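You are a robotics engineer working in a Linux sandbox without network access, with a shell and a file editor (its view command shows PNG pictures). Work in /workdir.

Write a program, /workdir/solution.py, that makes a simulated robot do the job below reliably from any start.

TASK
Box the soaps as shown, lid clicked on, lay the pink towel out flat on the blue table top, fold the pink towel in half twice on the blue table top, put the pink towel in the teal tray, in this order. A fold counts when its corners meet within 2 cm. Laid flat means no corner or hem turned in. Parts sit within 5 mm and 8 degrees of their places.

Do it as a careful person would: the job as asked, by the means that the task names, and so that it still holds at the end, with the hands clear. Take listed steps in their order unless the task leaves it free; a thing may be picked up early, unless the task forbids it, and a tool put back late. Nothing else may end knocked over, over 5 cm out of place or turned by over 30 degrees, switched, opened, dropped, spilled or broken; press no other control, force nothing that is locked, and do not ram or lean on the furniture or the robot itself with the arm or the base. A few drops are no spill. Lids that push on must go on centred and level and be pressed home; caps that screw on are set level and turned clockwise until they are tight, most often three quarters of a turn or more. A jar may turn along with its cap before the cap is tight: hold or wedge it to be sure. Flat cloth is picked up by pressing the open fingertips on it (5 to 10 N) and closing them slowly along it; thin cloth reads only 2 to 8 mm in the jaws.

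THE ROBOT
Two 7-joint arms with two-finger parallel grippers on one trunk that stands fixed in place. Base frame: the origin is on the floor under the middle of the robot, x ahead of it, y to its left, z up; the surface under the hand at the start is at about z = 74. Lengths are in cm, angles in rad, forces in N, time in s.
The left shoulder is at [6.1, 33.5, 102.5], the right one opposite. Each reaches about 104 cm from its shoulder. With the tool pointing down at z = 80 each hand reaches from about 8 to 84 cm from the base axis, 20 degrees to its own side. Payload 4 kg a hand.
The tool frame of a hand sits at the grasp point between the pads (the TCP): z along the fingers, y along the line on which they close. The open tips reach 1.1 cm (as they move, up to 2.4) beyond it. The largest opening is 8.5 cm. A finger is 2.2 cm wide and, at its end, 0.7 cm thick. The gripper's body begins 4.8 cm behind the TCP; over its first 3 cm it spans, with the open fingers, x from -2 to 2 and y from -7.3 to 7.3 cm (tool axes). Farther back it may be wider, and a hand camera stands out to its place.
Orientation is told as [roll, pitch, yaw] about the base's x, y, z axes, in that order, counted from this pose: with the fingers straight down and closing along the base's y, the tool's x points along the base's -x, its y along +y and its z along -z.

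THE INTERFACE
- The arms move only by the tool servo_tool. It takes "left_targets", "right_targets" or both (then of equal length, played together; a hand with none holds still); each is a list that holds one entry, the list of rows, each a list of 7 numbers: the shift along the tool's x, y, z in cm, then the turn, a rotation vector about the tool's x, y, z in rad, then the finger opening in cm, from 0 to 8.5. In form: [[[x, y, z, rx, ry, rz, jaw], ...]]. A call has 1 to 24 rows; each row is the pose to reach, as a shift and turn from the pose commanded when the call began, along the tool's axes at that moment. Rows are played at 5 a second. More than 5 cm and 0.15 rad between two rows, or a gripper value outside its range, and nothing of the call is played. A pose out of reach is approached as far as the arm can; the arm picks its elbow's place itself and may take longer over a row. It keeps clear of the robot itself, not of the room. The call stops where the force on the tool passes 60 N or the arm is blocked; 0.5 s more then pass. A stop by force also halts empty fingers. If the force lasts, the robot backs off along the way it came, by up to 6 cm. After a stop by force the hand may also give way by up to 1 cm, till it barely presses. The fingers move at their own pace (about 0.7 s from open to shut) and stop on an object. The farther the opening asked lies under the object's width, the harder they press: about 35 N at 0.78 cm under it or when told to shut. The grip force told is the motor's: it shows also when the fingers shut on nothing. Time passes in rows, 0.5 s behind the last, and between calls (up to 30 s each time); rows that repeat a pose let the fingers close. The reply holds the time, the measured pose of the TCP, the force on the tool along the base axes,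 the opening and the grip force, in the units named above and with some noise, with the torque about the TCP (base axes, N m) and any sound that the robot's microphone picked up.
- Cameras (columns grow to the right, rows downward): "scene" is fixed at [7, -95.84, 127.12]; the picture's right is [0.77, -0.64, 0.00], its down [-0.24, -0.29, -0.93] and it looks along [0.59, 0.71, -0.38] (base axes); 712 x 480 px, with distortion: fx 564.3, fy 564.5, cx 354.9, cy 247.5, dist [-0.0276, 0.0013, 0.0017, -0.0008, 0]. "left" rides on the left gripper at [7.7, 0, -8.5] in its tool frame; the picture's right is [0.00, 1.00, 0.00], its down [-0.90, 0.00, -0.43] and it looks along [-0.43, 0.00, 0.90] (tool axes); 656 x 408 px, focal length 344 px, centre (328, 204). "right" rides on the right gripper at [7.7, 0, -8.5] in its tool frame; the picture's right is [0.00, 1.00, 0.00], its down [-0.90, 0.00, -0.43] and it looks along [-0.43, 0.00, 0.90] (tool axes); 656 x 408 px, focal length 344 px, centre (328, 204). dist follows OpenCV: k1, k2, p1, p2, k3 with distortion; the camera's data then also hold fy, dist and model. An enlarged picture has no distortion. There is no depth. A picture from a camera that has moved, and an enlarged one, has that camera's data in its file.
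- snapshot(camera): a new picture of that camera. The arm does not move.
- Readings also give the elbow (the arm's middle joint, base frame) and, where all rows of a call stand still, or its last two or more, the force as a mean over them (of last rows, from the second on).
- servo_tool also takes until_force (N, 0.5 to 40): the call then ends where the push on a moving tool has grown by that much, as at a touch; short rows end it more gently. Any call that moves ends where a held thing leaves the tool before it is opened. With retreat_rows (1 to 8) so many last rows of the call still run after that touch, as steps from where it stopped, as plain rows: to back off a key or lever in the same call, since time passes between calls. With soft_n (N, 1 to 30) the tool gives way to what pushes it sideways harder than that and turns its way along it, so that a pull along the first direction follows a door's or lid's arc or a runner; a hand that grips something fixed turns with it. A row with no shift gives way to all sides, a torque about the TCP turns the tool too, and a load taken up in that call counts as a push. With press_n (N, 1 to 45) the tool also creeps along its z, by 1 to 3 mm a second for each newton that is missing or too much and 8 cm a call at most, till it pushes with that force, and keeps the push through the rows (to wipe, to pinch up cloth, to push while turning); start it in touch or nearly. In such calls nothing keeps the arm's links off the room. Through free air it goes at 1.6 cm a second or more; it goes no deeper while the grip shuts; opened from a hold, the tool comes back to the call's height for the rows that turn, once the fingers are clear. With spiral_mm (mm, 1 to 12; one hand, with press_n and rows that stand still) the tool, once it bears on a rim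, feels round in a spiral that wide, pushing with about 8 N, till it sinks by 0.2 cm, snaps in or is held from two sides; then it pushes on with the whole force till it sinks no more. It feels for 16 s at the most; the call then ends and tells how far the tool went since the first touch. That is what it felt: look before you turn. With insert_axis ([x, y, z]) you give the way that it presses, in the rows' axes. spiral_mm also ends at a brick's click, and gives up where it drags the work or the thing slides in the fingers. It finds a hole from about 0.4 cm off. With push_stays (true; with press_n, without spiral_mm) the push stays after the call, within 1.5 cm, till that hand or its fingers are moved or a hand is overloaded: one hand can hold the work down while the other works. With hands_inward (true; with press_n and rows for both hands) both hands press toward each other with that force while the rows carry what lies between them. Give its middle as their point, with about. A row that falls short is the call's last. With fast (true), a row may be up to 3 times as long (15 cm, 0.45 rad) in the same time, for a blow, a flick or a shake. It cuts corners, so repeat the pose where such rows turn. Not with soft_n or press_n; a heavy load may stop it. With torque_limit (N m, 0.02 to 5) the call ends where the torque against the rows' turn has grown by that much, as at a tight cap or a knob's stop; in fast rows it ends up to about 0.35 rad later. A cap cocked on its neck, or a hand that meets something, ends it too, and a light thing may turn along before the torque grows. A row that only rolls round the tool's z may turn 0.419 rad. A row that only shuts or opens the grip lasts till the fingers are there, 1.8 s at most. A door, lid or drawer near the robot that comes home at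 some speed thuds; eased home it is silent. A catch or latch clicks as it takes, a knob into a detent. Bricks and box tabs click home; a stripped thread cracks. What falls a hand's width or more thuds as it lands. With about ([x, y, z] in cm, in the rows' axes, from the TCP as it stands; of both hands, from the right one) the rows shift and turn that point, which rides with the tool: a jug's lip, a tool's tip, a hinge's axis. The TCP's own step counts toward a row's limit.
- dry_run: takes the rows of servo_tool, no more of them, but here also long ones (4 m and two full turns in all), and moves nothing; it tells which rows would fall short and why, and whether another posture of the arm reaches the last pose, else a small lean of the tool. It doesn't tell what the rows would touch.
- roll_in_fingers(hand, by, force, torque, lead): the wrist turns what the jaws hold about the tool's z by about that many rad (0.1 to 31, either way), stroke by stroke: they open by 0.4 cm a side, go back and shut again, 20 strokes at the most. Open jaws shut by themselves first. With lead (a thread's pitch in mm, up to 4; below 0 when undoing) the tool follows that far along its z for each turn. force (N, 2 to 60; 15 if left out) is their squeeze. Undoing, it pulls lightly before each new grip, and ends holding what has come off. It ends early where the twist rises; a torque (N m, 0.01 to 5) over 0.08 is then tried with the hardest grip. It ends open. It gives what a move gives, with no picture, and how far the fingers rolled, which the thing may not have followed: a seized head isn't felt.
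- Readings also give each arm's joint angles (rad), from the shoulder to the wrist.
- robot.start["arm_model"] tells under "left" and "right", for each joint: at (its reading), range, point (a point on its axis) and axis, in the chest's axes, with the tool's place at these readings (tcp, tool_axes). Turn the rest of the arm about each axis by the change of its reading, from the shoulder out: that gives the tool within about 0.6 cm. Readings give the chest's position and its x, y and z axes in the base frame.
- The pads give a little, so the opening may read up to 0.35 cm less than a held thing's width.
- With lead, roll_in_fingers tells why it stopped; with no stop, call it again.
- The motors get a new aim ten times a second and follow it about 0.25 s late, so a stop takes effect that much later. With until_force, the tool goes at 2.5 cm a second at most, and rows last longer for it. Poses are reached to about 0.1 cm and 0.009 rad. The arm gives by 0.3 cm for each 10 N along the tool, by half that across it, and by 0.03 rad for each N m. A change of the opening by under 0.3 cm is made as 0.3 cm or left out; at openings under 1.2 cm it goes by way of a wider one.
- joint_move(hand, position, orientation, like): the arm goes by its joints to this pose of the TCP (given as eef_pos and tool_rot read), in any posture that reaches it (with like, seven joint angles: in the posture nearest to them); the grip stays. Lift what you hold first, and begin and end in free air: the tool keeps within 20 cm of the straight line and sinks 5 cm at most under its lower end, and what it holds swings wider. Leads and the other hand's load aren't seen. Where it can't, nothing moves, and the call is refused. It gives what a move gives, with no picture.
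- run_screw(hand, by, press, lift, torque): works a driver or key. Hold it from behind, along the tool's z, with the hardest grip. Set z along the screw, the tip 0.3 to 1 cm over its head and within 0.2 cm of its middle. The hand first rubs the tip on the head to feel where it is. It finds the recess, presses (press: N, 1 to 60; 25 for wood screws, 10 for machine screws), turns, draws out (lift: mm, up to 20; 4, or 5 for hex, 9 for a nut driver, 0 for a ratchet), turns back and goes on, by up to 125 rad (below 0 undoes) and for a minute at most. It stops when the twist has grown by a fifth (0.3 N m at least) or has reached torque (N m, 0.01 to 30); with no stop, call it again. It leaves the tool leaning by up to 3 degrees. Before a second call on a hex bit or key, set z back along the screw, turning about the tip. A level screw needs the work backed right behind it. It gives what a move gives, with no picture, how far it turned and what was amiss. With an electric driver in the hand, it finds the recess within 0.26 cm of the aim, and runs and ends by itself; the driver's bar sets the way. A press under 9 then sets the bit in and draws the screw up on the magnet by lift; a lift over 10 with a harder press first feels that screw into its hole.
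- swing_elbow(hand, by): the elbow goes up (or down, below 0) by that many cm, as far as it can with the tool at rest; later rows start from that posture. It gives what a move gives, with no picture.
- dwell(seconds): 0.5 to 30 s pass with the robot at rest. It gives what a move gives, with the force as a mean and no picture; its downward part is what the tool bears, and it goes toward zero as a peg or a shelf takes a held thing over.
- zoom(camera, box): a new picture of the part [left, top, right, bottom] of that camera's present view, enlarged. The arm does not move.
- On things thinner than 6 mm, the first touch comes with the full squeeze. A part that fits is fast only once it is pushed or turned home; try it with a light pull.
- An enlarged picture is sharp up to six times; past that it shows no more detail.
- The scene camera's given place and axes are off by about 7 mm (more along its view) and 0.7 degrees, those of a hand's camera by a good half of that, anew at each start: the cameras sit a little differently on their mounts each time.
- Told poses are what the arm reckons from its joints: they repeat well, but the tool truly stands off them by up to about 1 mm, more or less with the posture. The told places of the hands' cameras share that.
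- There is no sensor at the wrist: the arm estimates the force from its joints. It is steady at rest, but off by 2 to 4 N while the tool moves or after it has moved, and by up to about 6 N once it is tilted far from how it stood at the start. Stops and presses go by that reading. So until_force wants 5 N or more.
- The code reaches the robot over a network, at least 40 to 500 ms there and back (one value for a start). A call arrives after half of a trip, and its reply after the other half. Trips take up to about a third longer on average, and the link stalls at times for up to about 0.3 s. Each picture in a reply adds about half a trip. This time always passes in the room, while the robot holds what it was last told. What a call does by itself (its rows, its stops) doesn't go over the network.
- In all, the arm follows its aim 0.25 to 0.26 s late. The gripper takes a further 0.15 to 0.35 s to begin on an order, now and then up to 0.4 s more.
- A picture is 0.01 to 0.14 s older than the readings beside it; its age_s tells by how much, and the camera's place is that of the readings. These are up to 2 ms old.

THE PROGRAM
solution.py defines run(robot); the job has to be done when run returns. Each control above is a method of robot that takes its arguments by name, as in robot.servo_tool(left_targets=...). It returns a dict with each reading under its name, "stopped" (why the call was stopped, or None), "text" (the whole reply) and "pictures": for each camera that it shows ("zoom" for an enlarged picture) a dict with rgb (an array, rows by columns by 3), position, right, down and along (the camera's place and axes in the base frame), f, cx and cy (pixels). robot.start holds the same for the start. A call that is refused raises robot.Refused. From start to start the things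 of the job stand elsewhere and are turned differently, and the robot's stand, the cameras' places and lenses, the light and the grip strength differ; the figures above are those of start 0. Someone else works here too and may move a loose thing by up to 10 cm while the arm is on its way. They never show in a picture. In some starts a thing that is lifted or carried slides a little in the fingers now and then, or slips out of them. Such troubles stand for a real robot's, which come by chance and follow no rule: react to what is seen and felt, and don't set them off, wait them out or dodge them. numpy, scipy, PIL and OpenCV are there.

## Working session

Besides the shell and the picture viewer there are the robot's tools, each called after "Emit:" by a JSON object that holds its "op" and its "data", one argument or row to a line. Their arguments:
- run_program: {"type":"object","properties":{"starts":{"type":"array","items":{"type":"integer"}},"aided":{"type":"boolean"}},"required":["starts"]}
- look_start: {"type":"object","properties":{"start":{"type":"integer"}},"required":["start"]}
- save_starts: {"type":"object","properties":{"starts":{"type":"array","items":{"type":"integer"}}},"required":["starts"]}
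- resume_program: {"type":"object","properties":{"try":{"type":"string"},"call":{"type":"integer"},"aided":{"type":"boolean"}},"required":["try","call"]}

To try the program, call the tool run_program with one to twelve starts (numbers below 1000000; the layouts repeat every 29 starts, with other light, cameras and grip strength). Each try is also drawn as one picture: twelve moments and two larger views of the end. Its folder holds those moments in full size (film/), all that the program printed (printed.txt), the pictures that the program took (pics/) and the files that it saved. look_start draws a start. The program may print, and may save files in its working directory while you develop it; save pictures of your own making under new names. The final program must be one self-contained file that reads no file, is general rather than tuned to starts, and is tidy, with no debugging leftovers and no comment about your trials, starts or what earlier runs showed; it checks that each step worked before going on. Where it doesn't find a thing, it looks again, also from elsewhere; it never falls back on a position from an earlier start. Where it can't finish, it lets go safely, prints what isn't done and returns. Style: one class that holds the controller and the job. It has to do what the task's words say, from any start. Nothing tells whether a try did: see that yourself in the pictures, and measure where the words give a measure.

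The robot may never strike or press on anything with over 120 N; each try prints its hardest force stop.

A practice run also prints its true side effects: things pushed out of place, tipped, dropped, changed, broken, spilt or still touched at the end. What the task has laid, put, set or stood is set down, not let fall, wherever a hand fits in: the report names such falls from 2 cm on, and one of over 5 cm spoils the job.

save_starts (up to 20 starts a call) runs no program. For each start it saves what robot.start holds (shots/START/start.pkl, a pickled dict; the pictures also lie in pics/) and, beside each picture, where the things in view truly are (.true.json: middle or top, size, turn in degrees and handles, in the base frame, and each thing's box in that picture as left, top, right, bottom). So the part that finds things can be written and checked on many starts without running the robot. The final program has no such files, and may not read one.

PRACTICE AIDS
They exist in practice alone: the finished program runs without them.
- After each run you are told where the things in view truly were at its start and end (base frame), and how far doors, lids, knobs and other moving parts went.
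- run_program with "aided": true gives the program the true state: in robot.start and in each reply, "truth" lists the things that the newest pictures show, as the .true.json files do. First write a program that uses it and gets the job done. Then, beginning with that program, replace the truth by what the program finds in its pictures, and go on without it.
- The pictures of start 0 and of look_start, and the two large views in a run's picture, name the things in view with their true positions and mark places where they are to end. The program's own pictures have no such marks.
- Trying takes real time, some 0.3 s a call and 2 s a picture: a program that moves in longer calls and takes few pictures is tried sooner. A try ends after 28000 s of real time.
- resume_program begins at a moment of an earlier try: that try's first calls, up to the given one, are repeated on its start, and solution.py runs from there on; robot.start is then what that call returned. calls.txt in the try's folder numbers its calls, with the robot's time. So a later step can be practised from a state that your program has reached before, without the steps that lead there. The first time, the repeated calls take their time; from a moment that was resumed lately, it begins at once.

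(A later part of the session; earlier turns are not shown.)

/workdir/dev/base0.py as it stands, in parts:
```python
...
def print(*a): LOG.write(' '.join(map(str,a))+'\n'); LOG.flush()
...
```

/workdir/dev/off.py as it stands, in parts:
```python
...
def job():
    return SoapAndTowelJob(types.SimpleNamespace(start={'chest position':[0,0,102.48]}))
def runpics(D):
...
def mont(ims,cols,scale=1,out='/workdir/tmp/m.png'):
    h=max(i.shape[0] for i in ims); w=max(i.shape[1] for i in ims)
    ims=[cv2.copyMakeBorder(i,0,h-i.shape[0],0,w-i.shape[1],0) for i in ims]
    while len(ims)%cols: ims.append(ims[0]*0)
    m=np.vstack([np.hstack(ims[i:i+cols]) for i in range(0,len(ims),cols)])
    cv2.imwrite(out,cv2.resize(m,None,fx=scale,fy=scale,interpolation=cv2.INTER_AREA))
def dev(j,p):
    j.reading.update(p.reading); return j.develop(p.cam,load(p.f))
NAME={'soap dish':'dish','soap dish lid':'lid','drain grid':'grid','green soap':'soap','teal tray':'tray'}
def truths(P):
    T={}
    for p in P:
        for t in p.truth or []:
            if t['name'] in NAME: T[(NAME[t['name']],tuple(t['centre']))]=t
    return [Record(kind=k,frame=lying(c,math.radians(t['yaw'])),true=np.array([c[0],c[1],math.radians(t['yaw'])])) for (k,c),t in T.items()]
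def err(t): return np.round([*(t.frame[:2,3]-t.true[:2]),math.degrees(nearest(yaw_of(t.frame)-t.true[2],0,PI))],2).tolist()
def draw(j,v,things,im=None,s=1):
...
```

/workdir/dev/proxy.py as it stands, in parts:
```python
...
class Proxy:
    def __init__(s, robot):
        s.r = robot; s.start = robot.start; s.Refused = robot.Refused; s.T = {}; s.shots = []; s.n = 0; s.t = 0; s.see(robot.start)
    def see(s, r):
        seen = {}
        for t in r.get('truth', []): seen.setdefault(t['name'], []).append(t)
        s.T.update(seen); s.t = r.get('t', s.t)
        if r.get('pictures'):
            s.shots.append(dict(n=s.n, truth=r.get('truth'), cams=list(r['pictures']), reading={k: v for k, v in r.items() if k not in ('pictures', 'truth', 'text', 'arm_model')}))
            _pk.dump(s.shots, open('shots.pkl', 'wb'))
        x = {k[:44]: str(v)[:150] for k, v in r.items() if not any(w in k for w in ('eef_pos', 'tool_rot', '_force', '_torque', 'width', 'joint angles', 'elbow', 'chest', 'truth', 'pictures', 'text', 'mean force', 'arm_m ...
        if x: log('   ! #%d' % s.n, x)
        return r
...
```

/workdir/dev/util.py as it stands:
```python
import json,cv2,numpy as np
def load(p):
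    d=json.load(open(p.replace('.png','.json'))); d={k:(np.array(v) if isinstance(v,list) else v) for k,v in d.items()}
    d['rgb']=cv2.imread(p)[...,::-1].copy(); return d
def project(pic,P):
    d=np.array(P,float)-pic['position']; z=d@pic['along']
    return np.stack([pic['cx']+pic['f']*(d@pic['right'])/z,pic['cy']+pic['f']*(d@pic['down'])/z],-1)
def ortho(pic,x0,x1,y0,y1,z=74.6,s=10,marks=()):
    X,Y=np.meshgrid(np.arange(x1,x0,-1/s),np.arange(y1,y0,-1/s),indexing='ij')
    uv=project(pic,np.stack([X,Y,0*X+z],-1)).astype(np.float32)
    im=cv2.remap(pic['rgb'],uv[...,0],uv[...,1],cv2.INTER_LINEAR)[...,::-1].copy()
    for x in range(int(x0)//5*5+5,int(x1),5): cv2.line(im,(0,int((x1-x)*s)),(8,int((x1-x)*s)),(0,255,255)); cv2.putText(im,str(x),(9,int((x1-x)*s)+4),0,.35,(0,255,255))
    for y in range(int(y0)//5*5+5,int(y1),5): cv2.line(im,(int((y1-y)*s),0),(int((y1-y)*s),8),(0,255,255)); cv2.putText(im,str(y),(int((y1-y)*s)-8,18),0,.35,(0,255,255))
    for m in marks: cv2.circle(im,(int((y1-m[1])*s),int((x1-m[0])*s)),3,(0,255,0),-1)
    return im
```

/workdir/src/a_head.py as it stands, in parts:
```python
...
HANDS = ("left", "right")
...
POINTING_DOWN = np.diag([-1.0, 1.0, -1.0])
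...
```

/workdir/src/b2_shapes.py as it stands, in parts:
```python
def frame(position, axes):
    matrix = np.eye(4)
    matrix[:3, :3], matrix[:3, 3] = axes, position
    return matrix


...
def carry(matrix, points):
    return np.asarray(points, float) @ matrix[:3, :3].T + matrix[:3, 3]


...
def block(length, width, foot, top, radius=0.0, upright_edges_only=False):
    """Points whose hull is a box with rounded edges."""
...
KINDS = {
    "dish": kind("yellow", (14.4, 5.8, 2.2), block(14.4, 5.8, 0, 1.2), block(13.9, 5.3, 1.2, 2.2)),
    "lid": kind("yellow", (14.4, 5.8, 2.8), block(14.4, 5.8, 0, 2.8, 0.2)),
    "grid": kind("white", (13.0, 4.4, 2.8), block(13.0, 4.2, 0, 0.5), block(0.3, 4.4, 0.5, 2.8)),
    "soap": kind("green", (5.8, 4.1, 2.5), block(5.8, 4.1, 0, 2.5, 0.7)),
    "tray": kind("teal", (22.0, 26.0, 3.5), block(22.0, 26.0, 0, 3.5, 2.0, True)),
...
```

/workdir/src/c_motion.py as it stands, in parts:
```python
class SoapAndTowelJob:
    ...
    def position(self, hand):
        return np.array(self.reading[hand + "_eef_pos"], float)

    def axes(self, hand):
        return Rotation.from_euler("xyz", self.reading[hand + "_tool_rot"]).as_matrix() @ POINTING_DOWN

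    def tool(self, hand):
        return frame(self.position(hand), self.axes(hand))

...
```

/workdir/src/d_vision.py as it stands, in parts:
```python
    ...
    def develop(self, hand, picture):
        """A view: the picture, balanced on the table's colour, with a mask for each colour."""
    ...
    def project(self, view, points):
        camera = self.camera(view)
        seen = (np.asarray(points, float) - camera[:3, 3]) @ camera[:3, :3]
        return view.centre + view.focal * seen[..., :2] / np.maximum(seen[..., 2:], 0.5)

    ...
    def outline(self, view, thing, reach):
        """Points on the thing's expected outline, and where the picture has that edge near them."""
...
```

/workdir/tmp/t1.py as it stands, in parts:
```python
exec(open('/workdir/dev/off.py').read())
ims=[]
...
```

```bash
cd /workdir; python3 - <<'E'
s=open('dev/proxy.py').read()
s=s.replace("s.n = 0;","s.n = 0; s.R = {};").replace("        seen = {}\n","        seen = {}; s.R.update({k: v for k, v in r.items() if k not in ('pictures', 'truth', 'text', 'arm_model')})\n")
s=s.replace("reading={k: v for k, v in r.items() if k not in ('pictures', 'truth', 'text', 'arm_model')}","reading=dict(s.R)")
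open('dev/proxy.py','w').write(s)
s=open('dev/off.py').read()
s=s.replace("    j.reading.update(p.reading); return j.develop(p.cam,load(p.f))","""    j.reading.update(p.reading); pic=load(p.f)
    if p.cam+'_eef_pos' not in p.reading:
        A=np.array([pic[k] for k in('right','down','along')]).T@np.array([[0,1,0],[-.904,0,-.427],[-.427,0,.904]])
        j.reading.update({p.cam+'_eef_pos':pic['position']-A@[7.7,0,-8.5],p.cam+'_tool_rot':Rotation.from_matrix(A@POINTING_DOWN).as_euler('xyz'),p.cam+'_gripper_width':8.5})
    return j.develop(p.cam,pic)""")
open('dev/off.py','w').write(s)
exec(open('dev/off.py').read())
for n in range(0,16,3):
    s=pickle.load(open(f'shots/{n}/start.pkl','rb')); j=SoapAndTowelJob(types.SimpleNamespace(start=s))
    for h in HANDS:
        p=s['pictures'][h]; print(n,h,np.round(j.axes(h).T@(p['position']-j.position(h)),2),np.round(j.axes(h).T@p['along'],3),p['f'],p['cx'],p['cy'],p['rgb'].shape,[k for k in p if k not in('rgb','position','right','down','along','f','cx','cy')])
E
python3 tmp/t1.py
```

```text
0 left [ 7.74 -0.04 -8.46] [-0.431 -0.002  0.903] 344.0 328.0 204.0 (408, 656, 3) ['age_s']
0 right [ 7.58 -0.06 -8.42] [-0.43  -0.001  0.903] 344.0 328.0 204.0 (408, 656, 3) ['age_s']
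3 left [ 7.61  0.04 -8.47] [-0.431  0.     0.902] 344.0 328.0 204.0 (408, 656, 3) ['age_s']
3 right [ 7.75  0.06 -8.41] [-0.429  0.     0.903] 344.0 328.0 204.0 (408, 656, 3) ['age_s']
6 left [ 7.6   0.   -8.45] [-0.43   0.001  0.903] 344.0 328.0 204.0 (408, 656, 3) ['age_s']
6 right [ 7.65  0.11 -8.43] [-0.431  0.001  0.902] 344.0 328.0 204.0 (408, 656, 3) ['age_s']
9 left [ 7.66 -0.09 -8.43] [-0.43   0.001  0.903] 344.0 328.0 204.0 (408, 656, 3) ['age_s']
9 right [ 7.59  0.05 -8.42] [-0.43   0.002  0.903] 344.0 328.0 204.0 (408, 656, 3) ['age_s']
12 left [ 7.68  0.11 -8.45] [-0.43  -0.     0.903] 344.0 328.0 204.0 (408, 656, 3) ['age_s']
12 right [ 7.83 -0.01 -8.4 ] [-0.429  0.     0.903] 344.0 328.0 204.0 (408, 656, 3) ['age_s']
15 left [ 7.55  0.03 -8.47] [-0.43   0.001  0.903] 344.0 328.0 204.0 (408, 656, 3) ['age_s']
15 right [ 7.73  0.13 -8.42] [-0.431 -0.001  0.902] 344.0 328.0 204.0 (408, 656, 3) ['age_s']
runs/018_start0 [ 0.29 -0.01 -0.02 -0.14 -0.29 -0.38] 1.3s
   [('dish', [-0.07, -0.09, -0.21], 0.99), ('grid', [-0.08, -0.15, 0.33], 0.99), ('soap', [-0.09, -0.1, -0.15], 0.97), ('soap', [-0.11, -0.15, -0.14], 1.0), ('lid', [-0.11, -0.17, -0.31], 0.99)]
  close [('grid', [-0.02, -0.16, 0.22], 0.92), ('soap', [0.01, -0.02, -0.2], 0.99), ('dish', [-0.07, 0.02, -0.29], 0.9)]
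  all [ 0.29  0.12 -0.02  0.02 -0.3  -0.39] [('dish', [-0.08, -0.06, -0.28], 0.96), ('grid', [-0.08, -0.15, 0.27], 0.85), ('soap', [-0.09, -0.1, -0.23], 0.94), ('soap', [-0.12, -0.16, -0.09], 1.0), ('lid', [-0.09, -0.16, -0.34], 0.99)]
  right [ 0.16 -0.44  0.11  0.24 -0.18 -0.09] [0.19, -0.16, 0.27] 0.9
runs/018_start1 [0.35 0.47 0.4  0.19 0.08 0.18] 1.3s
   [('dish', [-0.08, -0.2, -0.58], 0.98), ('grid', [-0.02, -0.24, 0.12], 0.98), ('soap', [-0.09, -0.26, -0.43], 1.0), ('soap', [-0.08, -0.22, 0.2], 0.91), ('lid', [0.06, -0.12, 0.36], 0.97)]
  close [('grid', [-0.0, -0.14, 0.18], 0.97), ('soap', [-0.04, -0.18, -0.18], 0.95), ('dish', [-0.09, -0.06, -0.47], 0.89)]
  all [0.33 0.34 0.33 0.01 0.08 0.27] [('dish', [-0.07, -0.16, -0.69], 0.94), ('grid', [0.01, -0.22, 0.11], 0.86), ('soap', [-0.04, -0.18, -0.45], 0.89), ('soap', [-0.09, -0.2, 0.62], 0.92), ('lid', [0.08, -0.15, 0.35], 0.97)]
  right [-0.75  0.11 -0.41  0.1   0.77 -0.39] [0.4, -0.1, 0.35] 0.94
runs/018_start2 [ 0.58  0.19  0.55 -0.16  0.08 -0.42] 1.4s
   [('dish', [-0.09, 0.06, 0.41], 0.96), ('grid', [-0.03, 0.07, 0.26], 0.95), ('soap', [-0.04, 0.12, 0.03], 0.98), ('soap', [0.01, 0.08, 0.22], 1.0), ('lid', [0.02, 0.1, -0.1], 0.99)]
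  close [('grid', [-0.05, 0.09, -0.04], 0.94), ('soap', [-0.03, 0.07, -0.6], 0.77), ('dish', [-0.05, 0.1, 0.31], 0.98)]
  all [ 0.66  0.2   0.61 -0.14 -0.02 -0.55] [('dish', [-0.09, 0.05, 0.45], 0.88), ('grid', [-0.09, 0.05, 0.09], 0.8), ('soap', [-0.07, 0.08, -0.07], 0.92), ('soap', [-0.01, 0.13, 0.33], 0.98), ('lid', [-0.02, 0.13, -0.05], 0.99)]
  right [-0.31 -0.53 -0.73  0.13 -0.52  0.88] [-0.29, -0.26, -0.39] 0.99
runs/018_start3 [-0.04  0.04  0.36 -0.16  0.02  0.39] 1.2s
   [('dish', [0.1, 0.05, 0.17], 1.0), ('grid', [0.09, -0.01, -0.34], 0.99), ('soap', [0.12, 0.06, 0.14], 1.0), ('soap', [0.04, 0.05, -0.03], 1.0), ('lid', [0.14, 0.01, -0.16], 0.98)]
  close [('grid', [0.13, -0.11, -0.4], 0.94), ('soap', [0.22, 0.06, -0.04], 1.0), ('dish', [0.11, -0.01, 0.17], 0.92)]
  all [-0.16  0.05  0.38 -0.14  0.18  0.36] [('dish', [0.1, 0.06, 0.24], 0.95), ('grid', [0.12, -0.03, -0.31], 0.91), ('soap', [0.14, 0.06, -0.07], 0.95), ('soap', [0.06, 0.05, 0.13], 1.0), ('lid', [0.12, 0.02, -0.04], 0.96)]
  right [ 0.42 -0.18 -0.6  -0.41  0.11  0.53] [-0.37, -0.16, 0.04] 0.88
```

View /workdir/tmp/m.png

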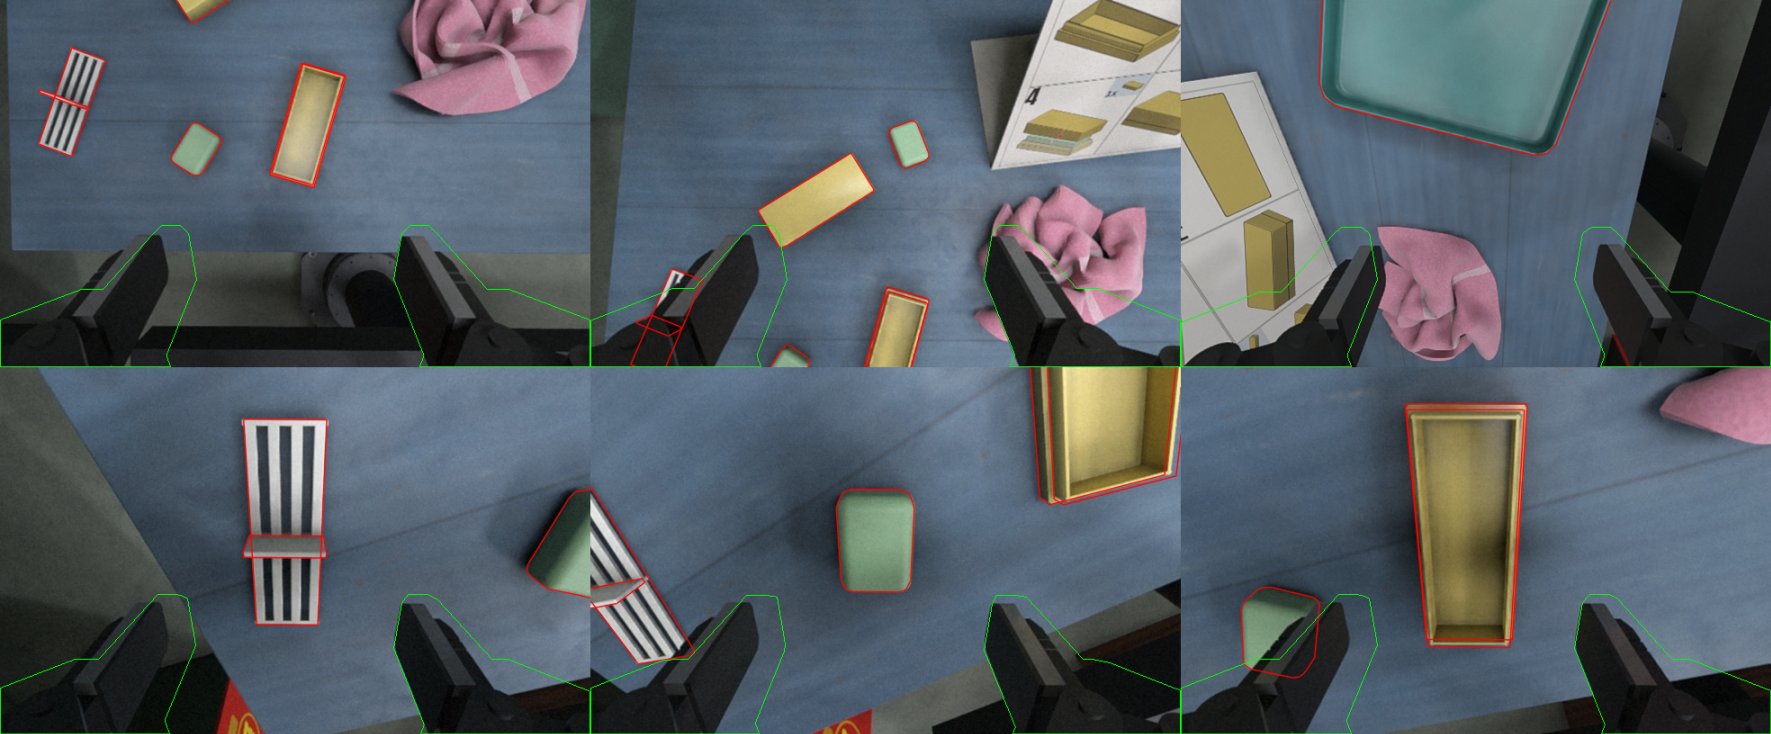

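```bash
cd /workdir; cat > tmp/t2.py <<'E'
exec(open('/workdir/dev/off.py').read())
D_=[]
for D in sorted(glob.glob('runs/018*')):
    j=job(); P=[p for p in runpics(D) if p.cam!='scene' and p.n>0]
    V=[dev(j,p) for p in P]; T=truths(P)
    L=[v for v in V if v.hand=='left']; parts=[t for t in T if t.kind!='tray']
    R=[v for v in V if v.hand=='right']; tray=[t for t in T if t.kind=='tray']
    j.fit(L,parts,reaches=(14,10,6,3,2),calibrate='left'); j.fit(R,T,reaches=(14,10,6,3,2),calibrate='right') if 0 else j.fit(R,tray,reaches=(14,10,6,3,2),calibrate='right')
    D_.append((j,L,R,T))
def cost(k):
    G=[]
    for j,L,R,T in D_:
        for t in T:
            if t.kind!=k: continue
            for v in (R if k=='tray' else L):
                u=Record(kind=k,frame=t.frame.copy()); e=j.outline(v,u,3)
                if len(e.points)<25 or len(e.points)<0.6*e.total: continue
                j.fit([v],[u],slack=np.array([.08,.08,0,0,0,.005]),reaches=(3,)); e=j.outline(v,u,3)
                G.append(((j.project(v,carry(u.frame,e.points))-e.pixels)*e.normals).sum(1))
    G=np.concatenate(G); return np.mean(np.minimum(abs(G),1.5)),np.median(G)
M={'dish':(lambda p:(block(p[0],p[1],0,p[2]),block(p[3],p[4],p[2],2.2)),[14.4,5.8,1.2,13.9,5.3]),
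 'grid':(lambda p:(block(p[0],p[1],0,p[2]),block(0.3,p[3],p[2],2.8)),[13,4.2,.5,4.4]),
 'soap':(lambda p:(block(p[0],p[1],0,2.5,p[2]),),[5.8,4.1,.7]),
 'lid':(lambda p:(block(p[0],p[1],0,2.8,p[2]),),[14.4,5.8,.2]),
 'tray':(lambda p:(np.vstack([block(p[0],p[1],p[5],3.5,p[2],True),block(p[0]-p[3],p[1]-p[3],0,0.1,p[4],True)]),),[22,26,2.,0,2.,2.])}
for k,(f,p) in M.items():
    p=np.array(p,float); KINDS[k].pieces=f(p); c=cost(k); print(k,'start',np.round(c,3))
    for st in(0.2,0.1,0.05) if k!='tray' else (0.4,0.2,0.1):
        for i in range(len(p)):
            for sg in(1,-1):
                while 1:
                    q=p.copy(); q[i]+=sg*st; KINDS[k].pieces=f(q); d=cost(k)
                    if d[0]<c[0]-0.002: p,c=q,d
                    else: break
    print(k,np.round(p,2),np.round(c,3)); KINDS[k].pieces=f(p)
E
time python3 tmp/t2.py
```

```text
dish start [0.51  0.101]
dish [14.3   5.8   1.25 13.7   5.45] [0.42  0.096]
grid start [0.342 0.161]
grid [13.   4.2  0.4  4.4] [ 0.28  -0.019]
soap start [ 0.412 -0.35 ]
soap [5.7  4.05 0.5 ] [ 0.28  -0.118]
lid start [ 0.276 -0.056]
lid [14.4  5.8  0.2] [ 0.276 -0.056]
tray start [0.595 0.131]
tray [21.6 26.   0.8 -0.4  1.8  2.4] [ 0.413 -0.029]
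real	1m17.845s
user	1m22.455s
sys	0m2.272s
```

```bash
cd /workdir; sed -i 's/block(14.4, 5.8, 0, 1.2), block(13.9, 5.3, 1.2, 2.2)/block(14.4, 5.8, 0, 1.2, 0.05), block(13.8, 5.3, 1.2, 2.2)/; s/block(13.0, 4.2, 0, 0.5)/block(13.0, 4.2, 0, 0.45)/; s/block(5.8, 4.1, 0, 2.5, 0.7)/block(5.75, 4.05, 0, 2.5, 0.55)/' src/b2_shapes.py
cat > tmp/t2.py <<'E'
exec(open('/workdir/dev/off.py').read())
D_=[]; ims=[]
for D in sorted(glob.glob('runs/018*')):
    j=job(); P=[p for p in runpics(D) if p.cam!='scene' and p.n>0]
    V=[dev(j,p) for p in P]; T=truths(P)
    L=[v for v in V if v.hand=='left']; parts=[t for t in T if t.kind!='tray']
    R=[v for v in V if v.hand=='right']; tray=[t for t in T if t.kind=='tray']
    j.fit(L[:4],parts,reaches=(14,10,6,3,2),calibrate='left'); print(np.round(j.mount['left']*[1,1,1,57,57,57],2),[err(t) for t in parts])
    for dims in((22,26,1.8),(21.7,25.7,1.6),(21.4,25.4,1.5)):
        KINDS['tray'].pieces=(block(dims[0],dims[1],0,3.5,dims[2],True),)
        j.fit(L[:4]+R[:4],T,reaches=(14,10,6,3,2),calibrate='right'); print('  ',dims,np.round(j.mount['right']*[1,1,1,57,57,57],2),err(tray[0]),round(tray[0].match,2))
        if dims[0]==22: ims+=[draw(j,R[k],T) for k in (1,2,3)] if D[-1] in '13' else []
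mont(ims,3,0.9)
E
time python3 tmp/t2.py
```

```text
[ 0.29  0.   -0.02 -0.12 -0.29 -0.39] [[-0.07, -0.09, -0.16], [-0.07, -0.16, 0.34], [-0.09, -0.1, -0.3], [-0.11, -0.18, -0.24], [-0.1, -0.16, -0.31]]
   (22, 26, 1.8) [ 0.17 -0.41  0.1   0.27 -0.18 -0.05] [0.18, -0.16, 0.24] 0.9
   (21.7, 25.7, 1.6) [ 0.34 -0.57  0.49  0.03 -0.45  0.09] [0.03, -0.03, 0.05] 0.86
   (21.4, 25.4, 1.5) [ 0.72 -0.81  0.58 -0.02 -0.9  -0.19] [0.1, -0.01, 0.25] 0.79
[0.36 0.45 0.4  0.17 0.06 0.19] [[-0.08, -0.18, -0.61], [-0.02, -0.24, 0.1], [-0.09, -0.27, -0.32], [-0.08, -0.2, 0.29], [0.06, -0.13, 0.35]]
   (22, 26, 1.8) [-0.42  0.22 -0.33  0.2   0.3  -0.09] [0.29, -0.08, 0.01] 0.9
   (21.7, 25.7, 1.6) [-0.21 -0.12  0.01 -0.16 -0.   -0.22] [0.22, -0.01, 0.06] 0.88
   (21.4, 25.4, 1.5) [-0.23 -0.4   0.35 -0.49  0.04 -0.23] [0.12, 0.1, -0.01] 0.84
[ 0.58  0.21  0.56 -0.15  0.07 -0.39] [[-0.09, 0.08, 0.36], [-0.0, 0.12, 0.2], [-0.04, 0.11, 0.1], [-0.02, 0.07, 0.22], [0.02, 0.09, -0.14]]
   (22, 26, 1.8) [-0.34 -0.51 -0.74  0.14 -0.48  0.76] [-0.26, -0.26, -0.3] 0.99
   (21.7, 25.7, 1.6) [-0.24 -0.53 -0.31  0.18 -0.62  0.68] [-0.26, -0.08, -0.22] 0.95
   (21.4, 25.4, 1.5) [-0.11 -0.6   0.09  0.16 -0.76  0.48] [-0.26, 0.08, -0.1] 0.91
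[-0.07  0.06  0.37 -0.12  0.06  0.39] [[0.08, 0.04, 0.15], [0.08, -0.02, -0.34], [0.12, 0.06, -0.0], [0.03, 0.06, 0.09], [0.14, 0.02, -0.16]]
   (22, 26, 1.8) [ 0.26  0.16 -0.36  0.16  0.32  0.28] [-0.25, -0.07, 0.33] 0.91
   (21.7, 25.7, 1.6) [ 0.34 -0.03 -0.08 -0.14  0.12  0.36] [-0.32, 0.13, 0.25] 0.96
   (21.4, 25.4, 1.5) [ 0.58 -0.24  0.2  -0.37 -0.18  0.32] [-0.42, 0.28, 0.17] 0.91
real	0m53.726s
user	1m27.655s
sys	0m0.563s
```

View /workdir/tmp/m.png

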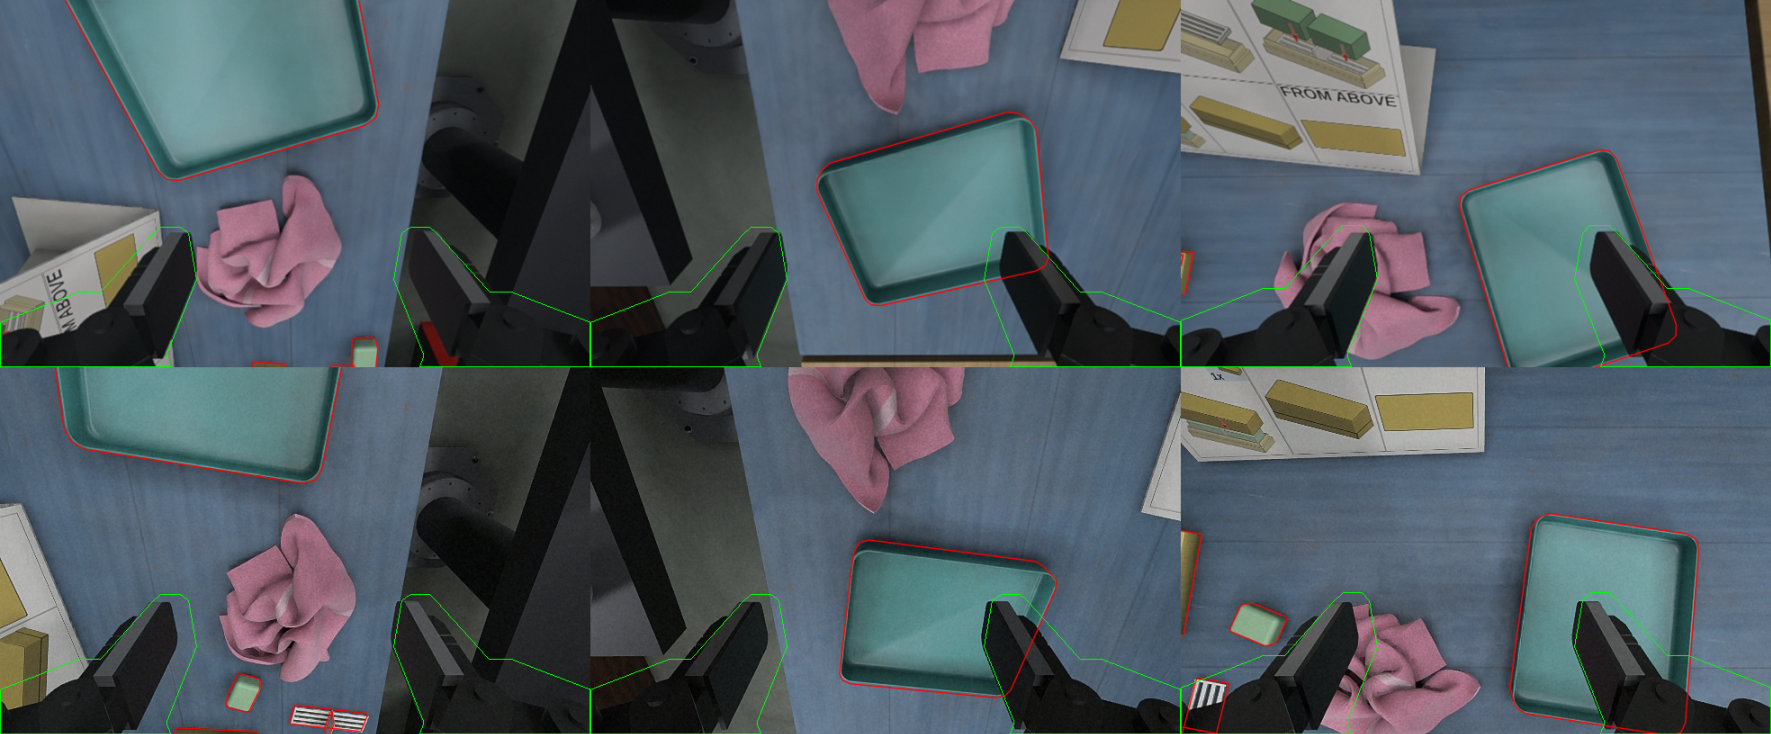

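```bash
cd /workdir; cat > tmp/t3.py <<'E'
exec(open('/workdir/dev/off.py').read())
ims=[]
for n in range(16):
    s=pickle.load(open(f'shots/{n}/start.pkl','rb')); j=SoapAndTowelJob(types.SimpleNamespace(start=s)); p=s['pictures']['scene']
    for h in HANDS:
        T=j.tool(h); d=carry(T,[[0,0,-10]])[0]-p['position']; z=d@p['along']; u=p['cx']+p['f']*d@p['right']/z; v=p['cy']+p['f']*d@p['down']/z
        r=int(19*p['f']/z)
        if r<u<712-r and r*0.6<v<480-r:
            im=cv2.copyMakeBorder(p['rgb'][...,::-1].copy(),200,0,0,0,0); im=im[int(v)+200-r:int(v)+200+r,int(u)-r:int(u)+r]
            im=cv2.resize(np.clip(im*1.8,0,255).astype(np.uint8),(380,380),interpolation=cv2.INTER_CUBIC)
            for q,c in(([0,0,0],(0,0,255)),([7.7,0,-8.5],(0,255,0)),([0,7.3,-5],(255,0,0)),([0,0,-20],(0,255,255)),([-7.7,0,-8.5],(255,0,255))):
                d=carry(T,[q])[0]-p['position']; z2=d@p['along']; cv2.circle(im,(int((p['cx']+p['f']*d@p['right']/z2-u+r)*190/r),int((p['cy']+p['f']*d@p['down']/z2-v+r)*190/r)),3,c,-1)
            cv2.putText(im,'%d %s'%(n,h),(5,20),0,.6,(0,255,255)); ims.append(im)
mont(ims[:8],4)
E
python3 tmp/t3.py
```

```text
(no output)
```

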